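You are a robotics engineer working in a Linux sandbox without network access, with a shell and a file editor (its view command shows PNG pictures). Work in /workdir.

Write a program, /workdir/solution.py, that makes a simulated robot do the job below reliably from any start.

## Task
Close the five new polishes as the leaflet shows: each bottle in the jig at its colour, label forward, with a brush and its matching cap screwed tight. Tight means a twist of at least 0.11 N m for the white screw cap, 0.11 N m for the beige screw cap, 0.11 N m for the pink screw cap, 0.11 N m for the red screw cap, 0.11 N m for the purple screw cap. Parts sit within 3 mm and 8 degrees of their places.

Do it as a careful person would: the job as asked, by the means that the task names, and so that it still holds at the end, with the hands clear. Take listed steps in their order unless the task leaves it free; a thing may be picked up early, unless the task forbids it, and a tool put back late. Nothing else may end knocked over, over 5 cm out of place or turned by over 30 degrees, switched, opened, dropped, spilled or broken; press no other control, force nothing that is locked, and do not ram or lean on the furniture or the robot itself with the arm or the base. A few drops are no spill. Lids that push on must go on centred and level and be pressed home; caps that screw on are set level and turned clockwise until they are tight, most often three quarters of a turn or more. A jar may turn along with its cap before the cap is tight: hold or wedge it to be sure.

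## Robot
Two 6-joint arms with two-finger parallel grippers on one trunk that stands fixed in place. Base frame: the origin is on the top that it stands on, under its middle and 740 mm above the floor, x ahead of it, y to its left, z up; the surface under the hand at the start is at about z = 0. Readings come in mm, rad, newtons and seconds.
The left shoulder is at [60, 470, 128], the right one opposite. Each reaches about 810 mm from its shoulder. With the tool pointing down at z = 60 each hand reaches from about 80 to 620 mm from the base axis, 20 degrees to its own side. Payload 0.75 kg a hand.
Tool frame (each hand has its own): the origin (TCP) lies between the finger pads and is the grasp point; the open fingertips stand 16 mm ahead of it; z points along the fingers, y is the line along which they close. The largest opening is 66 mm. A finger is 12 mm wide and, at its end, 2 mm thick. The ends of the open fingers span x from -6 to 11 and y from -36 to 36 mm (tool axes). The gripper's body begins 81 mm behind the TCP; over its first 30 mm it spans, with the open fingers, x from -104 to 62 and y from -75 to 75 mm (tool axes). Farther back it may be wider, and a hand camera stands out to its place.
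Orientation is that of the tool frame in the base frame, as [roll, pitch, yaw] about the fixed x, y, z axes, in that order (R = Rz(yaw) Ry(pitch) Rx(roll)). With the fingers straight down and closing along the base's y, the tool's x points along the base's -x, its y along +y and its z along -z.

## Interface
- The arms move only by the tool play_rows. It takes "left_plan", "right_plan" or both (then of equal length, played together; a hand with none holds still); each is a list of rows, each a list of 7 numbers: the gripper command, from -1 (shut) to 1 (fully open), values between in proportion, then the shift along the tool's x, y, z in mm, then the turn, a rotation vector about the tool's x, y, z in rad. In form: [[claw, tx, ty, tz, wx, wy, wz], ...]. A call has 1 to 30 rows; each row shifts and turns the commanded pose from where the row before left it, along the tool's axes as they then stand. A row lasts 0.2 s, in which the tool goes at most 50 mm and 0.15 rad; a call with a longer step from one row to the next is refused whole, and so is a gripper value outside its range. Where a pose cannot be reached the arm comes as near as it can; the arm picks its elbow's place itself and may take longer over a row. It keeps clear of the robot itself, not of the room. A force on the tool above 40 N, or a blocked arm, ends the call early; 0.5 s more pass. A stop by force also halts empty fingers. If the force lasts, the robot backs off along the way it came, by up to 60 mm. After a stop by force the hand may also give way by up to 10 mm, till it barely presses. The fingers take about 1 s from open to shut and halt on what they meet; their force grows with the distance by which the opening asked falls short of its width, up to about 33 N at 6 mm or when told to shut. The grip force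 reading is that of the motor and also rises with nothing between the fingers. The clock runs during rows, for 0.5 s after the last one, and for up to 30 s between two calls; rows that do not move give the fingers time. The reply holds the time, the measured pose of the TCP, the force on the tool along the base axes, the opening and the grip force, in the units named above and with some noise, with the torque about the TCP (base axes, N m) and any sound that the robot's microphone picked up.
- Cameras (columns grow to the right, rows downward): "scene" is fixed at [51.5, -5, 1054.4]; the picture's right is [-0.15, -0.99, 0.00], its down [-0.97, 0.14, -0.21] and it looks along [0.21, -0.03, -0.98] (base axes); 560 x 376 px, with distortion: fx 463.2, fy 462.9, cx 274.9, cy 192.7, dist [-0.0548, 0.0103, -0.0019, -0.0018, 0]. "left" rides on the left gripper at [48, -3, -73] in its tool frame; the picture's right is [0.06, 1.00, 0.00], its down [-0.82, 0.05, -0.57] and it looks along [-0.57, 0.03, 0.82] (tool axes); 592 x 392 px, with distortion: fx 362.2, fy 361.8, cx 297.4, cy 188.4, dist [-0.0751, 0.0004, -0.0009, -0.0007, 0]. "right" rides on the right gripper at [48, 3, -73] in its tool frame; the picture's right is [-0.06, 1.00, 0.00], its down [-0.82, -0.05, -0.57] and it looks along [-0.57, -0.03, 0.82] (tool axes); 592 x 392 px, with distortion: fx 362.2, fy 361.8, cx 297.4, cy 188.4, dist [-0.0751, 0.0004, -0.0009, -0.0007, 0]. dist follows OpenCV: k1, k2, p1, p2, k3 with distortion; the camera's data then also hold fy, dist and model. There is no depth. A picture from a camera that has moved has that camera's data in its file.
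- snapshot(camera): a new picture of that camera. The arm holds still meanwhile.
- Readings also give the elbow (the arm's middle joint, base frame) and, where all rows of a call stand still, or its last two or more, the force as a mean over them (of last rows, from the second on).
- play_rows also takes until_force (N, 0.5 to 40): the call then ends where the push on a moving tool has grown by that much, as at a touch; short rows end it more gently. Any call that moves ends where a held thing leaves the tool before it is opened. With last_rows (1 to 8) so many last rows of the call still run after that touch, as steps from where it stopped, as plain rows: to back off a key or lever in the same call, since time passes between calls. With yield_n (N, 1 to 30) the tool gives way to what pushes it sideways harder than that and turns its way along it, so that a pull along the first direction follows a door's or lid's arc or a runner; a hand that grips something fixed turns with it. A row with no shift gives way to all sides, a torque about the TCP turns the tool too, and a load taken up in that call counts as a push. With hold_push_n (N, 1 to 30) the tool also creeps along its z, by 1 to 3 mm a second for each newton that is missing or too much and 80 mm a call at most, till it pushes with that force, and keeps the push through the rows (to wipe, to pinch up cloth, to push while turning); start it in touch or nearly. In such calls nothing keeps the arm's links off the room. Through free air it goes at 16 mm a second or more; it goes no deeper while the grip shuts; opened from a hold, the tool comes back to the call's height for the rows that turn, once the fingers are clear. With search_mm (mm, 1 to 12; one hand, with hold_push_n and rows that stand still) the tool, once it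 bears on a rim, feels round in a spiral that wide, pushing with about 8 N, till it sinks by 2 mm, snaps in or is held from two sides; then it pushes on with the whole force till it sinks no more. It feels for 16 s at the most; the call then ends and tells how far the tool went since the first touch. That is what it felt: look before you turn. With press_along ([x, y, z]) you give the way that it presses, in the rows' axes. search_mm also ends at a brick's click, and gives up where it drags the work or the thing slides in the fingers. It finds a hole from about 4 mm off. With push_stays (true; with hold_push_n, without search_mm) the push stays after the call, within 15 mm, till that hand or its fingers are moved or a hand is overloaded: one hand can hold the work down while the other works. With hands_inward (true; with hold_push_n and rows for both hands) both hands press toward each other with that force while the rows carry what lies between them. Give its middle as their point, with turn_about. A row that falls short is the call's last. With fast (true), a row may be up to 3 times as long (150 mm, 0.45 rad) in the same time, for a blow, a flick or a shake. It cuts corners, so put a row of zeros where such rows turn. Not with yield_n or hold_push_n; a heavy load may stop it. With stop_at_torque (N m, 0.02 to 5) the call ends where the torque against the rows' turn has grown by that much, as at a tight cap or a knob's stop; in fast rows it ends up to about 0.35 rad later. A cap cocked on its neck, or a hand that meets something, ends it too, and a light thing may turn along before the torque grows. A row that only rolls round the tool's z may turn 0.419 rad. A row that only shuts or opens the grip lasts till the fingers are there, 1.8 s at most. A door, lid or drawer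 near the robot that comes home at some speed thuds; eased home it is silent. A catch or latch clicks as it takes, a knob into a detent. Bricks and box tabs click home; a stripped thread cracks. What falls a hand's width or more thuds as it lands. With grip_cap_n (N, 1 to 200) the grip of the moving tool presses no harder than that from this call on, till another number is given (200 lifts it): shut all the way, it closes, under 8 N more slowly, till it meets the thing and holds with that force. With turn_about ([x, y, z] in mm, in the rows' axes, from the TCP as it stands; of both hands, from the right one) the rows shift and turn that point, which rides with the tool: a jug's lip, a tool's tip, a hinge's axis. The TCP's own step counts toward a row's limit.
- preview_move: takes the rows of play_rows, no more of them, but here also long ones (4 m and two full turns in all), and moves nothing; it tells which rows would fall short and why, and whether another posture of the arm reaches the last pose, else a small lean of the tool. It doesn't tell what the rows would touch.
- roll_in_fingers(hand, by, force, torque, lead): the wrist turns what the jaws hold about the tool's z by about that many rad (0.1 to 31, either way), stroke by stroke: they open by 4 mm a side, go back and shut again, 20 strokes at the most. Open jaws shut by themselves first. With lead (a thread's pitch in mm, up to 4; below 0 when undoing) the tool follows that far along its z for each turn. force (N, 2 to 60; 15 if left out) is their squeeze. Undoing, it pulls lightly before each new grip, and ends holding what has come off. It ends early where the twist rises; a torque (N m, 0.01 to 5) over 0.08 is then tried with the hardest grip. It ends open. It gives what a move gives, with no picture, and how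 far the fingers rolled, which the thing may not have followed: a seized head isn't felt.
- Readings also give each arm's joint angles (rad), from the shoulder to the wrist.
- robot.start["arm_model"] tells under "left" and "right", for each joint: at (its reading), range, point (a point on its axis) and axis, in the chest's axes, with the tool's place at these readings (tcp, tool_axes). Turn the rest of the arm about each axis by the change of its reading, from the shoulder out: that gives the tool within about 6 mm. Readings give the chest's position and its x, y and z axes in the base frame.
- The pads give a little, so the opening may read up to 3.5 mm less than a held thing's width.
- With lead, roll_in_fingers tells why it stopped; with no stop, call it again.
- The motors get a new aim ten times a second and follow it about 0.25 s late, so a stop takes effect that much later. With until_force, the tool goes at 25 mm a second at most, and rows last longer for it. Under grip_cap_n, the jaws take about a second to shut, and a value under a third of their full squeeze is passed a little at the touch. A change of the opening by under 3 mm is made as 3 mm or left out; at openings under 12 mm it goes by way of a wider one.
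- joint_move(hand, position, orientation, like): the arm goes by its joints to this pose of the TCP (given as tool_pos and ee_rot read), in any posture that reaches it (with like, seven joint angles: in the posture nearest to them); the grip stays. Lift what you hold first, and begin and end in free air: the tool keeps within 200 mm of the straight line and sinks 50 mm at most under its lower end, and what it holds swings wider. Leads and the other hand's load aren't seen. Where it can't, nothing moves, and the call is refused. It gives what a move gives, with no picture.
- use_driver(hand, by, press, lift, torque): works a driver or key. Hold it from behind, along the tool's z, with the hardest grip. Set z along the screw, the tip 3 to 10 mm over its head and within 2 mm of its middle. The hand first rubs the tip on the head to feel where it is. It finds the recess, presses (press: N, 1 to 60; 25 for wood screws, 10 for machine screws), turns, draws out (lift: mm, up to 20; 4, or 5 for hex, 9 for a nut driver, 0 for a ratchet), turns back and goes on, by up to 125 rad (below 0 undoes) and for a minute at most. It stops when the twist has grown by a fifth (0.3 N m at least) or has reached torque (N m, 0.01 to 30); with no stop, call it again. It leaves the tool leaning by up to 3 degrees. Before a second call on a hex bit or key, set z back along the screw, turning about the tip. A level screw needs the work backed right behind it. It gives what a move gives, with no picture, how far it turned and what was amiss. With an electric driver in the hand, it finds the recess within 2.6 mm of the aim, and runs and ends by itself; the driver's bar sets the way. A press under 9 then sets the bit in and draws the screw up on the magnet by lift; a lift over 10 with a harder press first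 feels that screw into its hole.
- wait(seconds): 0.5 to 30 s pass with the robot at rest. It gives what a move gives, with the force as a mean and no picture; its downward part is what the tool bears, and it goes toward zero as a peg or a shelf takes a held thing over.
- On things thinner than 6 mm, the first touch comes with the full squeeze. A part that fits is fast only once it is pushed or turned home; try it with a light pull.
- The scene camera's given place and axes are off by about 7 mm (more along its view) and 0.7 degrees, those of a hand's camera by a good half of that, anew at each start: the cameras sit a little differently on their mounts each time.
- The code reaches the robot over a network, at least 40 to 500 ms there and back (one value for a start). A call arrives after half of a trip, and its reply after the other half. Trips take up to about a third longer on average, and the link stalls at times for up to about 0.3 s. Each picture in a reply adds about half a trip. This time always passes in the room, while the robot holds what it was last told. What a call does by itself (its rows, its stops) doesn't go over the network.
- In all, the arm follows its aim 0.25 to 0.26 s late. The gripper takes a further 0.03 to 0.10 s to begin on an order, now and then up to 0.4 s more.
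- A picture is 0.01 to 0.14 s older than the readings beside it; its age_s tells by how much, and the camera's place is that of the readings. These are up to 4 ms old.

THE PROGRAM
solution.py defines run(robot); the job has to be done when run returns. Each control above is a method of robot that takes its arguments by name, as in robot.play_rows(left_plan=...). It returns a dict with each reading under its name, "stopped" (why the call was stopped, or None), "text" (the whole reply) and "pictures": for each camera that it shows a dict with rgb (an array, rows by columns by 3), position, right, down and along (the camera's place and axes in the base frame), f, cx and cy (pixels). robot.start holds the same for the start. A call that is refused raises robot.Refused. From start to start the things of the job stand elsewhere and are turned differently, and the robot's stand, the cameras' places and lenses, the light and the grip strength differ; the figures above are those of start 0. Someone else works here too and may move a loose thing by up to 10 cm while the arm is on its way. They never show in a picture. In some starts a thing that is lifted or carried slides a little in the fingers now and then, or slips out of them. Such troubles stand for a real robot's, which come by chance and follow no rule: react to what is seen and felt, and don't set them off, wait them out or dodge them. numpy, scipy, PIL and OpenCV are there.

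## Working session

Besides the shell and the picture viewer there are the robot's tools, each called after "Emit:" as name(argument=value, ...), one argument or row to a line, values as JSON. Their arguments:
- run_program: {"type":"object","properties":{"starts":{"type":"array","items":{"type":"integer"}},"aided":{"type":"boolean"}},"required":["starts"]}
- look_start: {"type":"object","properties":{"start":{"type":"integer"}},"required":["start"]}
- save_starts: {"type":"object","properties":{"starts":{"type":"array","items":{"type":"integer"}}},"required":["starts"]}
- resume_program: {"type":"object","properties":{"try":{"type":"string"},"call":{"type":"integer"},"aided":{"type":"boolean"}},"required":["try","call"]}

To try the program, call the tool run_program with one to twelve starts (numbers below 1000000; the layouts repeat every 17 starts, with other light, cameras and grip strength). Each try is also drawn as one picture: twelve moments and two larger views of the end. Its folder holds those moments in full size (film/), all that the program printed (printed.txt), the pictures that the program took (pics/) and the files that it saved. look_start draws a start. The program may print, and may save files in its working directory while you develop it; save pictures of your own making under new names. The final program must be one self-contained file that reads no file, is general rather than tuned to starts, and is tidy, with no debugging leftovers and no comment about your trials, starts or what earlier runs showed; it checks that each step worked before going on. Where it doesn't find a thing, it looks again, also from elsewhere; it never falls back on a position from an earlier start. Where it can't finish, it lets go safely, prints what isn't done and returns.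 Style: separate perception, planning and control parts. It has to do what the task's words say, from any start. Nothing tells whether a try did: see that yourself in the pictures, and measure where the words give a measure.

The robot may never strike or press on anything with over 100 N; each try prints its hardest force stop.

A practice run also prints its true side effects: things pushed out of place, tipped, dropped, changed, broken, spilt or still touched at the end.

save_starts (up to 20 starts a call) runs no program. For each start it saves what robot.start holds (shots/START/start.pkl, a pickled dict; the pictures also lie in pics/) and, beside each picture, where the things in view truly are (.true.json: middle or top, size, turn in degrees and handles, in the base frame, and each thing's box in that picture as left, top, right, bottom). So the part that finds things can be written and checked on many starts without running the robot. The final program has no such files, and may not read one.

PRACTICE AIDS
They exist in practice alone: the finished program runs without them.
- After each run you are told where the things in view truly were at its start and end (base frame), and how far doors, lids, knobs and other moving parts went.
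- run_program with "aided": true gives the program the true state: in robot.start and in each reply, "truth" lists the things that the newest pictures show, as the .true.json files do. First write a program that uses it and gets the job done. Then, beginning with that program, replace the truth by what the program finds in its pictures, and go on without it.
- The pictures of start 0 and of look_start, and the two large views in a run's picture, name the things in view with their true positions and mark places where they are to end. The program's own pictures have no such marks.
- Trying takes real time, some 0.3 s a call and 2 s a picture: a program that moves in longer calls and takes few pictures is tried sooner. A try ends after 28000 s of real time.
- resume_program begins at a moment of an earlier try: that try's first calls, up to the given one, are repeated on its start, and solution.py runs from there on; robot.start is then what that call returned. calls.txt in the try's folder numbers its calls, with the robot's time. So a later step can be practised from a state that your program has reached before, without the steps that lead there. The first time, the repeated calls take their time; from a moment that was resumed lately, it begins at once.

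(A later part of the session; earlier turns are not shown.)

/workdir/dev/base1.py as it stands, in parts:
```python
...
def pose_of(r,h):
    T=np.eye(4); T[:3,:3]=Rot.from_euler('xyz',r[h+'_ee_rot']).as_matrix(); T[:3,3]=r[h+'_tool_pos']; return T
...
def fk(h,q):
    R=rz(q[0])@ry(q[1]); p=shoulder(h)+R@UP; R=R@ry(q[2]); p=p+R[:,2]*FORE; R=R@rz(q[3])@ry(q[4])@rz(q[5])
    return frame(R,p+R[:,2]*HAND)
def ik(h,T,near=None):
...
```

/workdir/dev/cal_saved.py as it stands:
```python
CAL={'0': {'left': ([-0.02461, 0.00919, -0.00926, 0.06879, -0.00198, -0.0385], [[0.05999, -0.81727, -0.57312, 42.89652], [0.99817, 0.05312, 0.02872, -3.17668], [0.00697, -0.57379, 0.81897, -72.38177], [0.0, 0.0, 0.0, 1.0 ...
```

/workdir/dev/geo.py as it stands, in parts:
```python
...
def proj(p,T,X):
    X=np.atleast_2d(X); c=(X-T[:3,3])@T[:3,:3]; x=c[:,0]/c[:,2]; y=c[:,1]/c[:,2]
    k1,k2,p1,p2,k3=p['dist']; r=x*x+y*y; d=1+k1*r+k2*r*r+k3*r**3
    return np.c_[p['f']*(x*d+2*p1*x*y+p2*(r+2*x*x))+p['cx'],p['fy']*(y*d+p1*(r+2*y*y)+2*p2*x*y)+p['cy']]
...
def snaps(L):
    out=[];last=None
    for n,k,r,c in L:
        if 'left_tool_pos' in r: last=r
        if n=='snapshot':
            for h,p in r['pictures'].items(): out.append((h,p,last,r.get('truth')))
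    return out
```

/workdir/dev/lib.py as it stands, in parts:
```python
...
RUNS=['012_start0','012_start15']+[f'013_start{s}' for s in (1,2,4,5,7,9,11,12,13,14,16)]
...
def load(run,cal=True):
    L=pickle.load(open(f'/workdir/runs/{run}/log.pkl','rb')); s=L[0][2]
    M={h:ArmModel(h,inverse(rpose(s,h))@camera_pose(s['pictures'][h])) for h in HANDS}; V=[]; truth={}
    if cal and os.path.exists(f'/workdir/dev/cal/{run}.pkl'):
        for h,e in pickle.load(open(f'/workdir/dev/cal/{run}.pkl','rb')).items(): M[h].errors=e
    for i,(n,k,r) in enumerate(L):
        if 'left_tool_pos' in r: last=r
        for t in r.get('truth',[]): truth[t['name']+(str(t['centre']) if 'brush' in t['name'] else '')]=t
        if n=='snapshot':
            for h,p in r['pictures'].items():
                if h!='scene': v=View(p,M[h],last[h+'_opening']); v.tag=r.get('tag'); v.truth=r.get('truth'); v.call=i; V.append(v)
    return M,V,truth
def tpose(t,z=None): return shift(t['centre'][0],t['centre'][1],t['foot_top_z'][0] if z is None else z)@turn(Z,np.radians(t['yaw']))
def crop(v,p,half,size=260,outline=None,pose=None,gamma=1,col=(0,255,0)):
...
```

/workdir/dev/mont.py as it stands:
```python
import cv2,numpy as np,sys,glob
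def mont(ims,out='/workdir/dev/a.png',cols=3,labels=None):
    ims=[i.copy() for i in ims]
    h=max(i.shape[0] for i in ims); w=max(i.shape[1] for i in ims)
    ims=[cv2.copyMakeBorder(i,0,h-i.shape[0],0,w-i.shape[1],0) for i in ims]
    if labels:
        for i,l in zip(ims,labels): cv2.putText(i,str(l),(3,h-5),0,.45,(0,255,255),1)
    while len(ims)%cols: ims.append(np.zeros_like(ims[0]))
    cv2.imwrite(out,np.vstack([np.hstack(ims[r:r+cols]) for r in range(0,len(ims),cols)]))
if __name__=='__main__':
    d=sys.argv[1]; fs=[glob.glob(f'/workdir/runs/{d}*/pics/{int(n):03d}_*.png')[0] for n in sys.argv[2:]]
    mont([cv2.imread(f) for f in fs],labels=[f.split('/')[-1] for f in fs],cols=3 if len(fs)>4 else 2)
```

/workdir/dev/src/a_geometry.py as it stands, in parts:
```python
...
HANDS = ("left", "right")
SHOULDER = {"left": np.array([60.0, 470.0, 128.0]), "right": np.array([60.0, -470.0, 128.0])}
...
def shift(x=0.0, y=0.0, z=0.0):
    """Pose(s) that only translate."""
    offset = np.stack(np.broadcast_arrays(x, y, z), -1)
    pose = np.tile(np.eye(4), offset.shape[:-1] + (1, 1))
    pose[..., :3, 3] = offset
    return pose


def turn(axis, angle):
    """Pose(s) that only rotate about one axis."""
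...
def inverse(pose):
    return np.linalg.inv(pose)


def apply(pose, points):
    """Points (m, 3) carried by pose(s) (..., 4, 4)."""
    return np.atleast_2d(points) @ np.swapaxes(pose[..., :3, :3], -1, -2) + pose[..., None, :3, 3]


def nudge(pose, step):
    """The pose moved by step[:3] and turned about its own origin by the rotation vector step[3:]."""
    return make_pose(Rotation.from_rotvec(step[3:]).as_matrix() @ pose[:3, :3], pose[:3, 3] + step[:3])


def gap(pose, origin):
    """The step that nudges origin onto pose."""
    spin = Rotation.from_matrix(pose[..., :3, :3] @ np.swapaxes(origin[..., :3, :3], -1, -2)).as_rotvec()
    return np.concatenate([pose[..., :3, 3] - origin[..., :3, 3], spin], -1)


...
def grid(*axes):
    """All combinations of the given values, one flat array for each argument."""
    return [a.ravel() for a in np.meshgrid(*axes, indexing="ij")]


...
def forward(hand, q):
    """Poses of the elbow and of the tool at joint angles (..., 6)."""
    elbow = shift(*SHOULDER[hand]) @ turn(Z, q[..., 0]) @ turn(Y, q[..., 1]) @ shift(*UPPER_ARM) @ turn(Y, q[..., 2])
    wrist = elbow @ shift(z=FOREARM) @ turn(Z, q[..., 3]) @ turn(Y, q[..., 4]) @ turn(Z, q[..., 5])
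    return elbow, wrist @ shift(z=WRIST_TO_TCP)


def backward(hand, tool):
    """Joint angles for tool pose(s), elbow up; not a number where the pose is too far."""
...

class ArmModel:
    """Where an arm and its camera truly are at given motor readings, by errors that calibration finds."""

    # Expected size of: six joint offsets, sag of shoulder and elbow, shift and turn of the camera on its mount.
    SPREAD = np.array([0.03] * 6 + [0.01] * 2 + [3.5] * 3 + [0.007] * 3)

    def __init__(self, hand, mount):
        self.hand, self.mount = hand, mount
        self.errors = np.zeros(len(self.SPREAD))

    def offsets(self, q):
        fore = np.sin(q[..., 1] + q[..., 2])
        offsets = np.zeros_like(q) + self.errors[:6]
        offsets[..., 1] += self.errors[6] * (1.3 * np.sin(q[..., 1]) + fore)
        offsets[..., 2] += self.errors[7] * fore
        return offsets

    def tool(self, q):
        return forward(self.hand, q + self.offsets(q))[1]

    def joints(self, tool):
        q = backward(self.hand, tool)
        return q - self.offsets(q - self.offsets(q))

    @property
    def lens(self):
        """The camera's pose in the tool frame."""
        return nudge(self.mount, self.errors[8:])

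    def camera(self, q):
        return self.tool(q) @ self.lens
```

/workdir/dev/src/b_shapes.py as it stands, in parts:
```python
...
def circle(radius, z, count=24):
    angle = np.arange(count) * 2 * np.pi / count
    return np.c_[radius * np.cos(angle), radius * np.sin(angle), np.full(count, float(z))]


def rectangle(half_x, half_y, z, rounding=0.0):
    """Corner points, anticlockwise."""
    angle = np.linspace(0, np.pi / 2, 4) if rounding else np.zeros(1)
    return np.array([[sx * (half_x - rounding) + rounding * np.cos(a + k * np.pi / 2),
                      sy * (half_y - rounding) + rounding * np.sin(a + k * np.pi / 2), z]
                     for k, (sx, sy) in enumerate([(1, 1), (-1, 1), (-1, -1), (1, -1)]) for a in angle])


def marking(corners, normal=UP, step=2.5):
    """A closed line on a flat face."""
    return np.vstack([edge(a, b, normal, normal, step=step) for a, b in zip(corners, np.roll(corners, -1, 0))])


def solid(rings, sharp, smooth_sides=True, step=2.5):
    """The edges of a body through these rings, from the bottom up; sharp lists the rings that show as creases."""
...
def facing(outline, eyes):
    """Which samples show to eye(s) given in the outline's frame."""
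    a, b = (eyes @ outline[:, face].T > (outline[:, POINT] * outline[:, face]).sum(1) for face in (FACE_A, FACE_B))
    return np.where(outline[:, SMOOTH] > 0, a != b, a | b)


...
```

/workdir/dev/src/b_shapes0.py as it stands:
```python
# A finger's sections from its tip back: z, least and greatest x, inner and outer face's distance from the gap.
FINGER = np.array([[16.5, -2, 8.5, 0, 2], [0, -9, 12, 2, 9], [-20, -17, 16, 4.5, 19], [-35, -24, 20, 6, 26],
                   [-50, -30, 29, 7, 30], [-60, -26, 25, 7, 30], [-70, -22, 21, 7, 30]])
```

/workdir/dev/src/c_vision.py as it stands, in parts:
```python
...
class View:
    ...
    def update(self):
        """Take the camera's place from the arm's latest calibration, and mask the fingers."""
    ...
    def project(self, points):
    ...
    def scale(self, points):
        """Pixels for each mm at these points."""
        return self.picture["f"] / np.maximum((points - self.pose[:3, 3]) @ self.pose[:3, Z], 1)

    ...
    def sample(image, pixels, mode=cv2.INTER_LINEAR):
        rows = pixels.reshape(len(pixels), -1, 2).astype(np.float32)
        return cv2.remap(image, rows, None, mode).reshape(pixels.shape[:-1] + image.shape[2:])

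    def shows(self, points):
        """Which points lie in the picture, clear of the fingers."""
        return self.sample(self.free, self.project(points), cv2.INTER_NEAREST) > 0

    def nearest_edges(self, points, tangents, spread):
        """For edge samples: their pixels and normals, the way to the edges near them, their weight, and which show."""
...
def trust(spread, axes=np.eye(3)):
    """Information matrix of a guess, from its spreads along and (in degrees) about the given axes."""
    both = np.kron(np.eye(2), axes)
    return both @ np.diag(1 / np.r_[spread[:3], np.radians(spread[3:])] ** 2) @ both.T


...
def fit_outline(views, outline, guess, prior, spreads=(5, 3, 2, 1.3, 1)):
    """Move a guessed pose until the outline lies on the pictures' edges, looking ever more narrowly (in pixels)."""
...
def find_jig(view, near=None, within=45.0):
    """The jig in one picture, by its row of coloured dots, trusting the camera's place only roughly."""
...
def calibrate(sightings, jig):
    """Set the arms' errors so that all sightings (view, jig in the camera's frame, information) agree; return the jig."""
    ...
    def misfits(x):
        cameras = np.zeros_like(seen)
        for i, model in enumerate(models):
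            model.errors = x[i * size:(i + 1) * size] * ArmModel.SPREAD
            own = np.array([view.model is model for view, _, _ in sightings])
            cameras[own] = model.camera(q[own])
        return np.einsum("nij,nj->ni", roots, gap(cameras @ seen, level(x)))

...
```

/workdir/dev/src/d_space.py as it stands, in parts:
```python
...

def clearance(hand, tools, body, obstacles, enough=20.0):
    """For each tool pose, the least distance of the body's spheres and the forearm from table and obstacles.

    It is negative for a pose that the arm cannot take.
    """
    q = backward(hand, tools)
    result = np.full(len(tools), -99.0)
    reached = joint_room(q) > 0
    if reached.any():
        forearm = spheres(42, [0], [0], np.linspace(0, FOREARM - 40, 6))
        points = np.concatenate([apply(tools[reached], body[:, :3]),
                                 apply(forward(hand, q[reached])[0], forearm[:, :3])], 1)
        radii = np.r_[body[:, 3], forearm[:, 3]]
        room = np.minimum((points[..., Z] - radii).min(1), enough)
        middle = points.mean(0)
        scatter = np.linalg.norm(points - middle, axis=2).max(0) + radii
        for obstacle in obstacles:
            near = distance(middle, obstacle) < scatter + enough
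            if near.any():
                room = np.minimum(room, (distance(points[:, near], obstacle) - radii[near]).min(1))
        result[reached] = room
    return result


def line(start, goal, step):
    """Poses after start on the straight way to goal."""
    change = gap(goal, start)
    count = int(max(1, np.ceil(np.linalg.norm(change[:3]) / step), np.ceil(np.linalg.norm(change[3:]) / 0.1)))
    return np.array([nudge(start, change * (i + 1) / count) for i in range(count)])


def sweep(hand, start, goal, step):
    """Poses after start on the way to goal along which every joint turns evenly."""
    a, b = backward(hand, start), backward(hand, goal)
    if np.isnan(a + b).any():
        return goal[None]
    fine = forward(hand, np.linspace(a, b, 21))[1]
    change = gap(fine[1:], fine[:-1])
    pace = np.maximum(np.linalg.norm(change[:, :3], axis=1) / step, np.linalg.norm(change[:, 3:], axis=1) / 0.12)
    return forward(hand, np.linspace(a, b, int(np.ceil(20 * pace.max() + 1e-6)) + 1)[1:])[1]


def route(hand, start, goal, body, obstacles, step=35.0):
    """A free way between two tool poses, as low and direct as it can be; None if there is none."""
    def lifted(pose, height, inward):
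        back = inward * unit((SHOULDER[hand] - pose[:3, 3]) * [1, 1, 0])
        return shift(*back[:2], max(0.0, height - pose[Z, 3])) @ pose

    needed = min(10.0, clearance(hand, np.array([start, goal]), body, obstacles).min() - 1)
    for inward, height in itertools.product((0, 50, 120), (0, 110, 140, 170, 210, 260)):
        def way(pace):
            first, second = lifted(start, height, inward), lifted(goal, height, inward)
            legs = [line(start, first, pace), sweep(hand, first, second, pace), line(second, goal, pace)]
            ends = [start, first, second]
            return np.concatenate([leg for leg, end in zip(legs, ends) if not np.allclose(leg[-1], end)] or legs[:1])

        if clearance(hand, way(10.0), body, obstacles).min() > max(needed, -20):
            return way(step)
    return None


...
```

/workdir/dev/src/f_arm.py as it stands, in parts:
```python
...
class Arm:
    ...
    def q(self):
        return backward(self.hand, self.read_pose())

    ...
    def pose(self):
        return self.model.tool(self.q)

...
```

```bash
cd /workdir/dev/src; rm -f b_shapes0.py; python3 - <<'E'
import re
s=open('a_geometry.py').read()
s=s[:s.index('class ArmModel')]+'''class ArmModel:
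    """Where an arm and its camera truly are at given motor readings, by errors that calibration finds."""

    # Expected sizes of the joints' offsets, the base's shift and turn, and the camera's shift and turn on its mount.
    SPREAD = np.array([0.012, 0.005, 0.005, 0.04, 0.035, 0.035, 6, 2.5, 1.2, 0.003, 0.003, 0.001,
                       3.5, 3, 3, 0.006, 0.006, 0.006])

    def __init__(self, hand, mount):
        self.hand, self.mount = hand, mount
        self.set_errors(np.zeros(len(self.SPREAD)))

    def set_errors(self, errors):
        self.errors = errors
        self.base = nudge(shift(*SHOULDER[self.hand]), errors[6:12]) @ shift(*-SHOULDER[self.hand])
        self.lens = nudge(self.mount, errors[12:])

    def links(self, q):
        return [self.base @ pose for pose in forward(self.hand, q + self.errors[:6])]

    def tool(self, q):
        return self.links(q)[1]

    def camera(self, q):
        return self.tool(q) @ self.lens

    def joints(self, tool):
        return backward(self.hand, inverse(self.base) @ tool) - self.errors[:6]
'''
open('a_geometry.py','w').write(s)
s=open('c_vision.py').read()
s=s.replace("model.errors = x[i * size:(i + 1) * size] * ArmModel.SPREAD","model.set_errors(x[i * size:(i + 1) * size] * ArmModel.SPREAD)")
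open('c_vision.py','w').write(s)
s=open('d_space.py').read()
s=s.replace("def clearance(hand,","def clearance(model,").replace("q = backward(hand, tools)","q = model.joints(tools)").replace("forward(hand, q[reached])[0]","model.links(q[reached])[0]")
s=s.replace("def sweep(hand,","def sweep(model,").replace("backward(hand, start), backward(hand, goal)","model.joints(start), model.joints(goal)").replace("forward(hand, np.linspace(a, b, 21))[1]","model.tool(np.linspace(a, b, 21))").replace("forward(hand, np.linspace(a, b, int(np.ceil(20 * pace.max() + 1e-6)) + 1)[1:])[1]","model.tool(np.linspace(a, b, int(np.ceil(20 * pace.max() + 1e-6)) + 1)[1:])")
s=s.replace("def route(hand,","def route(model,").replace("SHOULDER[hand]","SHOULDER[model.hand]").replace("clearance(hand,","clearance(model,").replace("sweep(hand,","sweep(model,")
open('d_space.py','w').write(s)
E
cd ..; sed -i 's/M\[h\].errors=e/M[h].set_errors(e)/' lib.py; rm cal/*; cat > t14.py <<'E'
from lib import *
for run in RUNS:
    M,V,T=load(run,False); TJ=tpose(T['capping jig']); t0=time.time(); S=[]; line=''
    def add(v,f): S.append((v,inverse(v.pose)@f.pose,f.information))
    F=[(v,find_jig(v)) for v in V if v.tag=='survey']; F=sorted([(v,f) for v,f in F if f],key=lambda x:-x[1].quality*x[1].shown)
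    v,f=F[0]; add(v,f); J,_=calibrate(S,f.pose); line+=f'{v.model.hand} q{f.quality:.2f} s{f.shown:.2f} '
    for v in [v for v in V if v.tag=='cal']+[w for w,f in F[1:]]:
        v.update(); f=find_jig(v,J,26)
        line+='+' if f else '.'
        if f: add(v,f); J,mis=calibrate(S,J)
    for v in V: v.update()
    E=np.array([gap(v.pose@l,J) for v,l,_ in S])*[1,1,1,57.3,57.3,57.3]
    print(run[4:].ljust(8),line.ljust(45),f'{time.time()-t0:.1f}s','J',gap(J,TJ)[[0,1,5]]*[1,1,57.3],'rms',np.sqrt(np.median(E**2,0))*1.48,'mis',np.sort(mis)[[len(mis)//2,-2,-1]])
    G=TJ@inverse(J)
    for m in M.values():
        e=m.errors.copy(); S0=shift(*SHOULDER[m.hand]); e[6:12]=gap(G@m.base@S0,S0); m.set_errors(e)
    pickle.dump({h:M[h].errors for h in HANDS},open(f'cal/{run}.pkl','wb'))
E
python3 t14.py
```

```text
start0   right q0.85 s0.62 +++++++++++++++++++++++     10.2s J [0.95 4.49 0.53] rms [0.18 0.17 0.36 0.16 0.28 0.04] mis [ 1.    3.8  14.21]
start15  left q0.80 s0.84 +++++++++++++++++++++++++    10.7s J [3.65 0.65 0.22] rms [0.11 0.2  0.24 0.33 0.21 0.08] mis [1.05 1.68 2.46]
start1   right q0.85 s0.62 +++++++++++++++++++++.++    10.2s J [-6.85 -0.22  0.15] rms [0.19 0.17 0.3  0.11 0.25 0.04] mis [ 0.99  8.32 19.67]
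start2   left q0.84 s0.78 ++++++++++...+++.++++++++    13.1s J [ -7.98 -27.09  -0.93] rms [0.47 0.23 0.43 0.26 0.38 0.1 ] mis [  1.27  37.33 123.02]
start4   left q0.77 s0.78 +++++++++++++++++++++        9.3s J [ 1.85 -2.14  0.04] rms [0.16 0.3  0.31 0.41 0.25 0.09] mis [1.06 1.53 1.55]
start5   left q0.79 s0.88 +++++++++++++++++++.+++      10.6s J [-0.02 -0.09 -0.01] rms [0.26 0.17 0.3  0.07 0.27 0.04] mis [1.   1.98 3.7 ]
start7   left q0.74 s0.70 ++++++++++++++++++++++++     10.8s J [-0.46  0.87 -0.04] rms [0.2  0.17 0.44 0.16 0.36 0.07] mis [0.91 1.71 1.81]
start9   right q0.78 s0.73 +++++++++++++++++++++.+     10.5s J [ 2.88 -0.09 -0.43] rms [0.13 0.15 0.19 0.11 0.17 0.08] mis [0.74 1.41 1.62]
start11  right q0.84 s0.76 ++++++++++++++++++++++      10.7s J [-4.8  -1.18  0.15] rms [0.31 0.15 0.25 0.16 0.46 0.05] mis [1.09 2.26 8.94]
start12  left q0.81 s0.72 +++++++++++++++++++++++      10.1s J [-2.29  2.16  0.31] rms [0.17 0.17 0.33 0.35 0.2  0.09] mis [0.87 1.64 2.1 ]
start13  left q0.85 s0.84 +++++++++++++++++++++.       9.6s J [-4.85  2.12  0.43] rms [0.25 0.24 0.28 0.14 0.37 0.06] mis [0.96 1.87 3.08]
start14  right q0.81 s0.84 ++++++++++++++++++++++      11.1s J [ 1.64 -3.14 -0.55] rms [0.21 0.13 0.3  0.11 0.3  0.08] mis [1.27 2.21 2.26]
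start16  right q0.85 s0.67 +++++++++++++++++++++++++   11.2s J [-3.11  0.21  0.41] rms [0.2  0.18 0.31 0.13 0.33 0.05] mis [0.94 1.9  4.82]
```

```bash
cd /workdir/dev; cat > t17.py <<'E'
from lib import *
NAMES=['white','beige','pink','red','purple']; rows=[]
def chroma(rgb): l=np.log(rgb+.02); return np.stack([l[...,0]-l[...,1],l[...,2]-l[...,1]],-1)
for run in RUNS:
    M,V,T=load(run); TJ=tpose(T['capping jig']); W={h:[] for h in HANDS}
    for v in V:
        px=v.rgb[::4,::4][v.free[::4,::4]>0]; px=px[px.max(1)<.97]; px=px[px[:,1]>np.percentile(px[:,1],40)]; v.c=np.median(chroma(px),0); v.g=np.median(px[:,1]); W[v.model.hand].append(np.r_[v.c,v.g])
    print(run[4:].ljust(8),*[f'{np.median(W[h],0)*100} {np.std(W[h],0)*100}' for h in HANDS])
    for v in V:
        w=np.median(W[v.model.hand],0)[:2]
        def add(kind,k,P):
            if v.shows(P).all() and v.scale(P[0])>.8:
                c=v.sample(v.rgb,v.project(P)); rows.append((kind,k,*(np.median(chroma(c),0)-w),np.log(np.median(c[:,1])/v.g),RUNS.index(run)))
        for k in range(5): add(0,k,apply(TJ,np.vstack([circle(4.5,0,10),circle(2,0,4)])+DOTS[k]))
        for t in v.truth:
            for k,n in enumerate(NAMES):
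                if n in t['name']:
                    disc=circle(6,0,12)@v.pose[:3,:3].T
                    add(1 if 'cap' in t['name'] else 2,k,np.array(t['centre'])+disc-([0,0,8] if 'bottle' in t['name'] else 0))
R=np.array(rows); pickle.dump(R,open('col.pkl','wb')); ims=[]
C=[(0,160,160),(0,128,255),(255,0,255),(0,0,255),(128,0,0)]
for kind in range(3):
    im=np.full((420,620,3),255,np.uint8)
    for a in np.arange(0,2,.25): cv2.line(im,(int(40+a*300),0),(int(40+a*300),420),(220,)*3)
    for b in np.arange(-.5,1,.25): cv2.line(im,(0,int(280-b*300)),(620,int(280-b*300)),(220,)*3 if b else (0,0,0))
    for _,k,a,b,l,_r in R[R[:,0]==kind]: cv2.circle(im,(int(40+a*300),int(280-b*300)),1,C[int(k)],-1)
    ims.append(im)
    for k in range(5): S=R[(R[:,0]==kind)&(R[:,1]==k)][:,2:5]; print(kind,NAMES[k],len(S),*np.percentile(S,[5,50,95],axis=0))
mont(ims)
E
python3 t17.py
```

```text
start0   [-0.43 -1.96 72.81] [0.2  0.24 6.31] [-0.05 -2.02 73.11] [0.18 0.24 5.1 ]
start15  [ 2.52 -3.37 74.5 ] [0.22 0.36 4.03] [ 0.88 -3.56 77.76] [0.24 0.35 5.89]
start1   [-1.27 -2.09 71.52] [0.15 0.26 5.06] [ 1.06 -3.7  73.42] [0.12 0.22 4.36]
start2   [-3.06  1.22 72.62] [0.12 0.24 6.93] [-1.97  0.2  77.94] [0.11 0.15 6.42]
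start4   [ 2.92 -3.08 73.64] [0.08 0.22 4.77] [ 8.14 -7.39 69.16] [0.12 0.25 4.86]
start5   [ 5.37 -7.33 78.16] [0.45 0.65 4.79] [ 5.47 -8.11 81.23] [0.24 0.7  6.18]
start7   [-1.33 -1.17 76.72] [0.24 0.31 6.76] [ 7.25 -4.74 76.3 ] [0.08 0.32 4.88]
start9   [ 1.16 -5.43 73.1 ] [0.26 0.34 3.54] [ 2.84 -8.09 73.75] [0.36 0.43 5.52]
start11  [ 7.56 -8.29 65.11] [0.14 0.16 5.11] [ 0.18 -3.02 68.08] [0.19 0.16 3.49]
start12  [-3.01  0.96 74.79] [0.07 0.17 5.38] [-3.5   4.95 76.83] [0.11 0.13 3.86]
start13  [ 1.45 -2.92 74.16] [0.13 0.27 5.24] [-0.65 -2.09 74.15] [0.14 0.29 4.35]
start14  [ 0.02 -1.32 69.3 ] [0.14 0.26 4.84] [ 1.06 -2.77 69.13] [0.18 0.29 5.91]
start16  [-1.69  0.56 78.38] [0.16 0.2  6.3 ] [-1.26  1.1  81.18] [0.12 0.15 5.31]
0 white 218 [-0.01 -0.05 -0.29] [ 0.01 -0.03  0.09] [ 0.03 -0.01  0.19]
0 beige 297 [ 0.14 -0.18 -0.52] [ 0.19 -0.16 -0.16] [ 0.21 -0.12 -0.01]
0 pink 288 [ 0.37  0.11 -0.88] [ 0.46  0.15 -0.46] [ 0.49  0.16 -0.3 ]
0 red 267 [ 0.61  0.06 -1.74] [ 1.02  0.13 -1.33] [ 1.25  0.21 -0.92]
0 purple 213 [ 0.22  0.18 -1.53] [ 0.42  0.35 -1.23] [ 0.52  0.44 -0.79]
1 white 63 [-0.03 -0.05 -0.53] [ 0.02 -0.04 -0.03] [0.03 0.04 0.15]
1 beige 114 [ 0.14 -0.17 -0.72] [ 0.19 -0.16 -0.23] [ 0.2  -0.14  0.07]
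1 pink 52 [ 0.23  0.07 -0.85] [ 0.46  0.15 -0.57] [ 0.48  0.15 -0.14]
1 red 105 [ 0.74  0.06 -1.81] [ 0.95  0.1  -1.43] [ 1.1   0.15 -0.86]
1 purple 107 [-0.03  0.05 -1.87] [ 0.39  0.33 -1.35] [ 0.45  0.38 -0.74]
2 white 156 [ 0.   -0.05 -0.56] [ 0.01 -0.04 -0.3 ] [ 0.03  0.02 -0.02]
2 beige 165 [ 0.04 -0.16 -0.77] [ 0.17 -0.14 -0.46] [ 0.19 -0.03 -0.2 ]
2 pink 79 [ 0.12  0.04 -0.95] [ 0.39  0.11 -0.7 ] [ 0.43  0.14 -0.3 ]
2 red 131 [ 0.12 -0.01 -1.51] [ 0.64  0.04 -1.25] [ 0.8   0.07 -0.46]
2 purple 173 [ 0.05  0.06 -1.34] [ 0.18  0.14 -1.2 ] [ 0.27  0.23 -0.56]
```

View /workdir/dev/a.png

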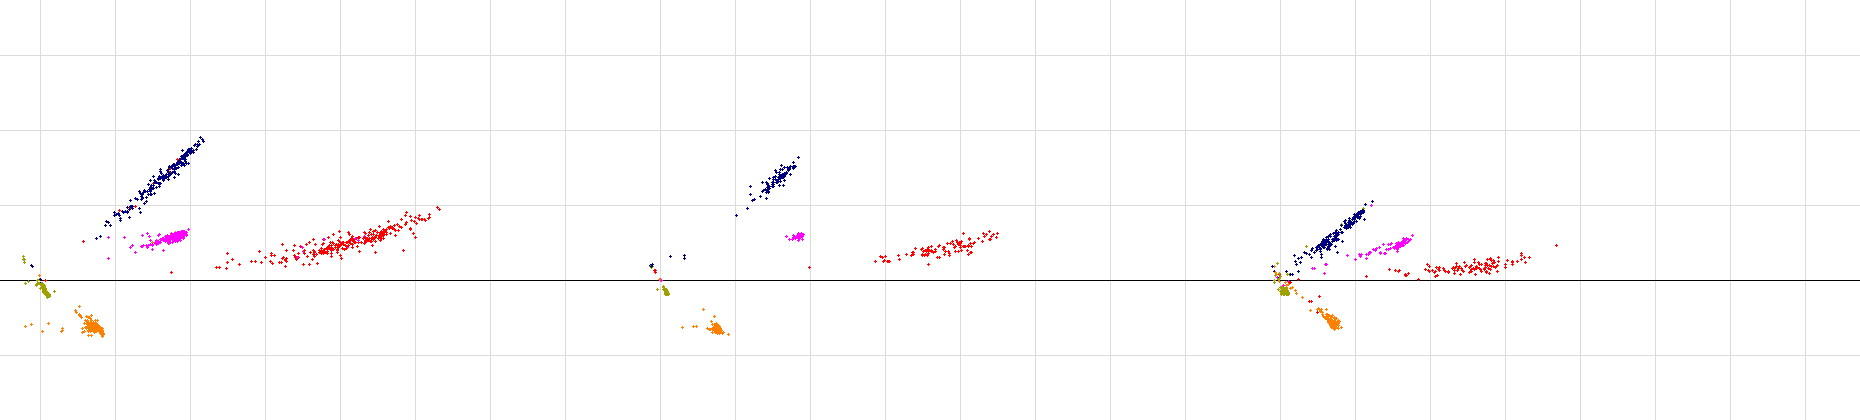

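```bash
cd /workdir/dev; cat > t18.py <<'E'
from lib import *
ims=[]
B=np.vstack([solid([rectangle(14,14,0,3),rectangle(14,14,36,3)],[0,1],step=1.5),solid([circle(6.5,38),circle(6.5,51)],[1],step=1.5)])
for run in ('013_start5','013_start12'):
    M,V,T=load(run); near=[v for v in V if v.tag=='near' and v.model.hand=='left']
    for v,k in zip(near,('white','purple','beige')):
        t=[t for t in v.truth if t['name']==f'square {k} bottle'][0]
        ims.append(crop(v,t['centre'],34,430,gamma=.7))
        if run=='013_start5' and k=='beige' or run=='013_start12' and k=='white': ims.append(crop(v,t['centre'],34,430,B,tpose(t),gamma=.7))
mont(ims,cols=4)
E
python3 t18.py
```

```text
(no output)
```

View /workdir/dev/a.png

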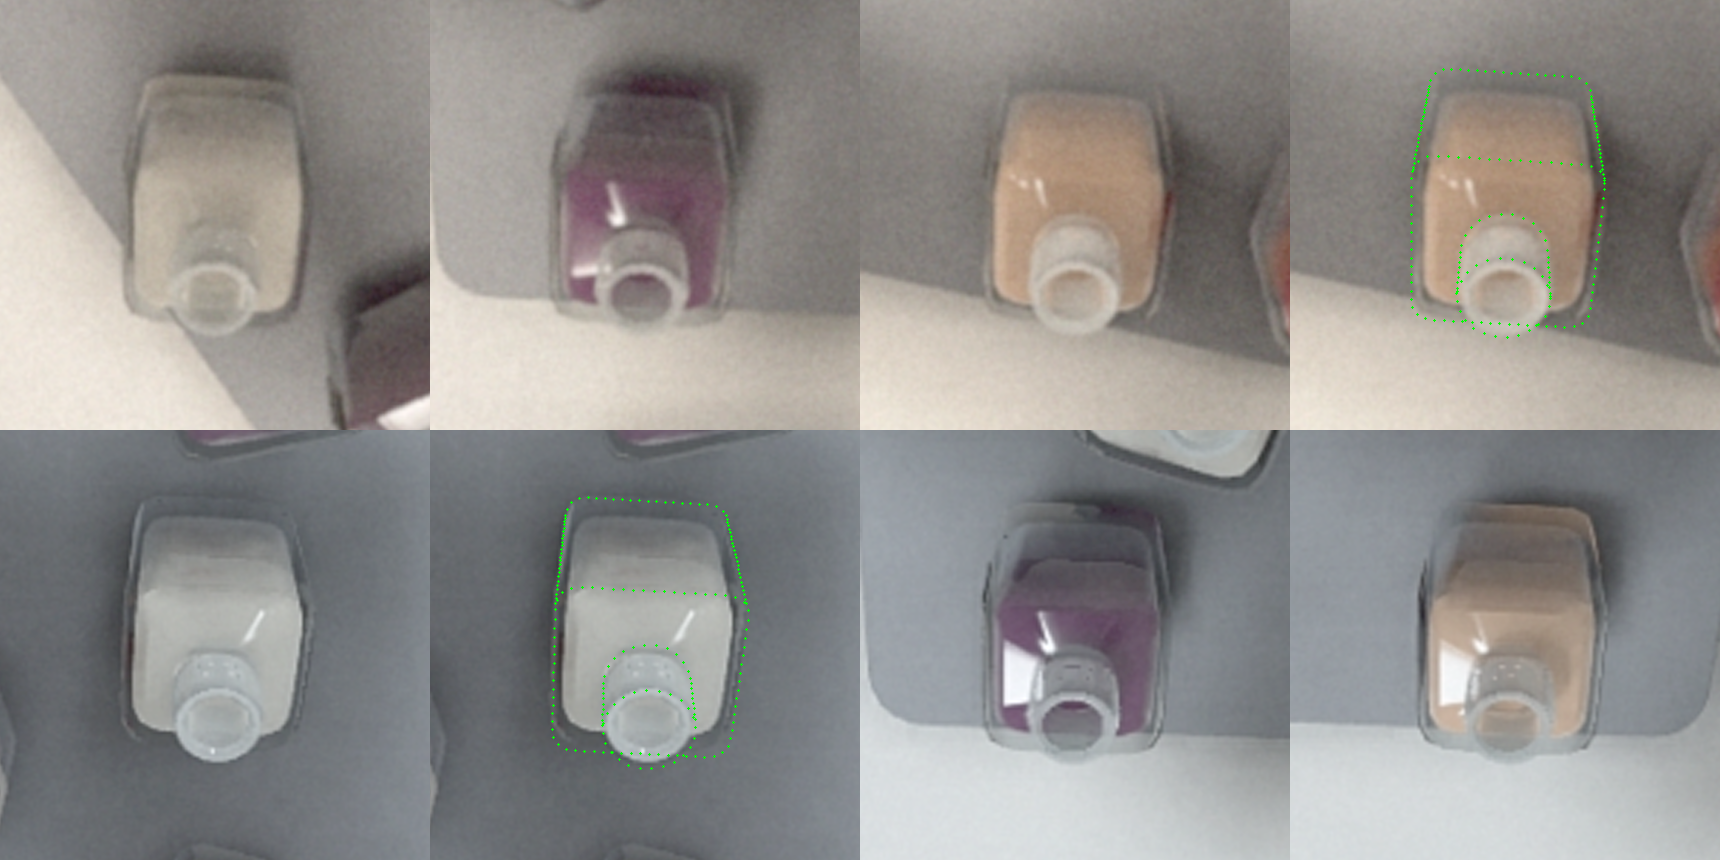

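```bash
cd /workdir/dev; cat > t19.py <<'E'
from geo import *
from base1 import *
from cal_saved import CAL
from mont import mont
def cam(h,r):
    q=ik(h,pose_of(r,h)); q=joints(r,h) if q is None else q
    return fk(h,q+CAL['0'][h][0])@np.array(CAL['0'][h][1])
def side(s,c,z0,z1,sc=8,w=24):
    h,p,r,t=s; C=cam(h,r); d=C[:3,3]-np.r_[c,0]; print(d); d[2]=0; d/=np.linalg.norm(d); e=np.array([-d[1],d[0],0])
    U,Z=np.meshgrid(np.arange(-w,w,1/sc),np.arange(z1,z0,-1/sc)); X=np.r_[c,0]+U.reshape(-1,1)*e+Z.reshape(-1,1)*[0,0,1]
    uv=proj(p,C,X).reshape(*U.shape,2).astype(np.float32); im=cv2.remap(p['rgb'][...,::-1].copy(),uv[...,0],uv[...,1],cv2.INTER_CUBIC); im=(255*(im/255.)**.7).astype(np.uint8)
    for u in range(-20,21,5): cv2.line(im,(int((u+w)*sc),0),(int((u+w)*sc),14),(0,0,255),1); cv2.line(im,(int((u+w)*sc),im.shape[0]-14),(int((u+w)*sc),999),(0,0,255),1)
    for z in range(0,130,5):
        if z0<z<z1: cv2.line(im,(20,int((z1-z)*sc)),(60,int((z1-z)*sc)),(0,0,255),1); cv2.line(im,(im.shape[1]-50,int((z1-z)*sc)),(999,int((z1-z)*sc)),(0,0,255),1); cv2.putText(im,str(z),(0,int((z1-z)*sc)+3),0,.35,(255,0,0))
    return im
S=[s for s in snaps(load('005')) if s[0]!='scene']; S7=[s for s in snaps(load('007')) if s[0]!='scene']
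ims=[side(S[40],[306.3,54.2],5,80),side(S[35],[306.3,54.2],58,133),side(S7[10],[306.5,54.5],35,110),side(S7[13],[306.5,54.5],20,95)]
mont(ims,cols=4)
E
python3 t19.py
```

```text
[-109.13  -50.02  163.4 ]
[-43.49 -65.92 164.63]
[-83.28 -43.68 103.13]
[-82.29 -42.84  88.8 ]
```

View /workdir/dev/a.png

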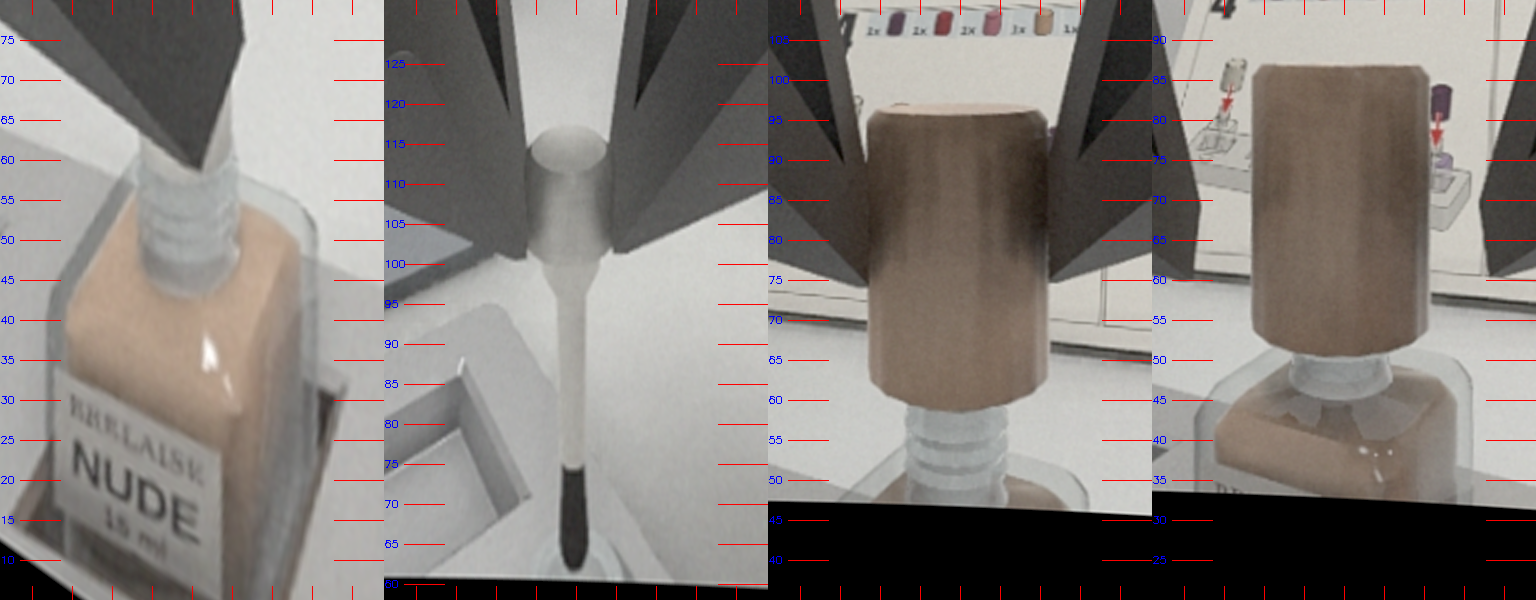

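```bash
cd /workdir/dev; cat > t20.py <<'E'
from lib import *
def parts(p):
    return dict(polish=solid([rectangle(p['hp'],p['hp'],p['z0'],p['rp']),rectangle(p['hp'],p['hp'],p['z1'],p['rp']),rectangle(6,6,p['z2'],5)],[0,1],step=2),
      glass=solid([rectangle(p['hg'],p['hg'],p['g0'],p['rg']),rectangle(p['hg'],p['hg'],p['g1'],p['rg']),rectangle(7,7,p['g2'],6)],[0],step=2),
      neck=solid([circle(p['rn'],p['n0']),circle(p['rn'],p['n1'])],[0,1],step=2),mouth=marking(circle(p['rm'],p['n1'])))
p=dict(hp=12,z0=4,z1=32,z2=36,rp=2.5,hg=14,g0=.5,g1=33,g2=38,rg=3,rn=6.3,n0=38,n1=51,rm=4.7)
use=dict(polish='hp z0 z1 rp',glass='hg g0 g1 rg',neck='rn n0 n1',mouth='rm')
D=[]
for run in RUNS[2:]:
    M,V,T=load(run)
    for v in V:
        if v.tag in('near','bottles') and v.model.hand=='left':
            for t in v.truth:
                if 'bottle' in t['name'] and 'square' in t['name']:
                    P=tpose(t); pts=apply(P,np.vstack([rectangle(17,17,0),rectangle(12,12,51)]))
                    if v.shows(pts).all() and (v.tag=='near' or len(D)%3==0): D.append([v,P,P,t['name']])
    if len(D)>110: break
print(len(D))
def q(O,sp=.8):
    a=b=0
    for v,_,P,_n in D:
        S=O[facing(O,apply(inverse(P),v.pose[:3,3])[0])]; r=v.nearest_edges(apply(P,S[:,POINT]),S[:,TANGENT]@P[:3,:3].T,sp); a+=r[3].sum(); b+=r[4].sum()
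    return a/b
for it in range(3):
    O=np.vstack(list(parts(p).values()))
    for d in D: d[2]=fit_outline([d[0]],O,d[1],trust([2,2,.3,.1,.1,2]),(2,1.3,1)).pose
    E=np.array([gap(d[2],d[1]) for d in D])*[1,1,1,57,57,57]; print('err',E.mean(0),E.std(0))
    for part,ks in use.items():
        for k in ks.split():
            st=.25 if k[0] in 'h' or k in('rn','rm') else .6
            c=[p[k]+st*i for i in(-2,-1,0,1,2)]; s=[q(parts({**p,k:x})[part]) for x in c]; p[k]=round(c[int(np.argmax(s))],2)
    print(p,{k:round(q(o),2) for k,o in parts(p).items()})
E
time python3 t20.py
```

```text
56
err [ 0.09 -0.28  0.03 -0.   -0.   -0.02] [0.83 0.53 0.09 0.01 0.01 1.07]
{'hp': 12.25, 'z0': 5.2, 'z1': 32.6, 'z2': 36, 'rp': 3.7, 'hg': 14.0, 'g0': -0.1, 'g1': 34.2, 'g2': 38, 'rg': 4.2, 'rn': 6.3, 'n0': 37.4, 'n1': 50.4, 'rm': 4.2} {'polish': np.float64(0.6), 'glass': np.float64(0.59), 'neck': np.float64(0.65), 'mouth': np.float64(0.62)}
err [ 0.12 -0.35  0.05  0.   -0.    0.07] [0.86 0.54 0.08 0.01 0.01 0.84]
{'hp': 12.25, 'z0': 5.2, 'z1': 33.2, 'z2': 36, 'rp': 3.7, 'hg': 14.0, 'g0': -0.1, 'g1': 35.4, 'g2': 38, 'rg': 4.8, 'rn': 6.3, 'n0': 37.4, 'n1': 50.4, 'rm': 4.2} {'polish': np.float64(0.61), 'glass': np.float64(0.62), 'neck': np.float64(0.66), 'mouth': np.float64(0.65)}
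err [ 0.14 -0.29  0.02  0.01 -0.    0.08] [0.85 0.5  0.07 0.01 0.01 0.65]
{'hp': 12.25, 'z0': 5.2, 'z1': 33.2, 'z2': 36, 'rp': 4.3, 'hg': 14.0, 'g0': -0.1, 'g1': 35.4, 'g2': 38, 'rg': 4.8, 'rn': 6.05, 'n0': 37.4, 'n1': 50.4, 'rm': 4.2} {'polish': np.float64(0.61), 'glass': np.float64(0.62), 'neck': np.float64(0.66), 'mouth': np.float64(0.66)}
real	0m11.229s
user	0m11.290s
sys	0m0.540s
```

```bash
cd /workdir/dev; cat > t21.py <<'E'
from lib import *
def rect(v,P,x0,x1,y0,y1,s):
    U,W=np.meshgrid(np.arange(x0,x1,1/s),np.arange(y1,y0,-1/s)); uv=v.project(apply(P,np.c_[U.ravel(),W.ravel(),0*U.ravel()])).reshape(*U.shape,2)
    im=v.sample(v.picture['rgb'][...,::-1].copy(),uv); im=(255*(im/255.)**.6).astype(np.uint8); g=10 if s>2.5 else 50
    for x in range(x0//g*g,x1,g): cv2.line(im,(int((x-x0)*s),0),(int((x-x0)*s),10 if x else 25),(0,0,255))
    for y in range(y0//g*g,y1,g): cv2.line(im,(0,int((y1-y)*s)),(10 if y else 25,int((y1-y)*s)),(0,0,255))
    return im
ims=[]
for run in ('013_start5','012_start15'):
    M,V,T=load(run); B=np.array([t['centre'] for k,t in T.items() if 'brush' in k]); P=shift(*B.mean(0)[:2],53)@turn(Z,-np.pi/2)
    v=[v for v in V if v.tag=='rack'][0]; ims.append(rect(v,P,-110,110,-45,45,4))
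t=T['polish batch leaflet']; P=tpose(t)@shift(y=-96)@turn(X,np.radians(55))
sc=[v.shows(apply(P,np.c_[np.column_stack(grid(np.linspace(-210,210,9),np.linspace(0,320,7))),np.zeros(63)])).mean() for v in V]
for i in np.argsort(sc)[::-1][:2]: ims.append(rect(V[i],P,-260,260,-40,260,1.7))
mont(ims,cols=2)
E
time python3 t21.py
```

```text
real	0m0.919s
user	0m1.176s
sys	0m0.206s
```

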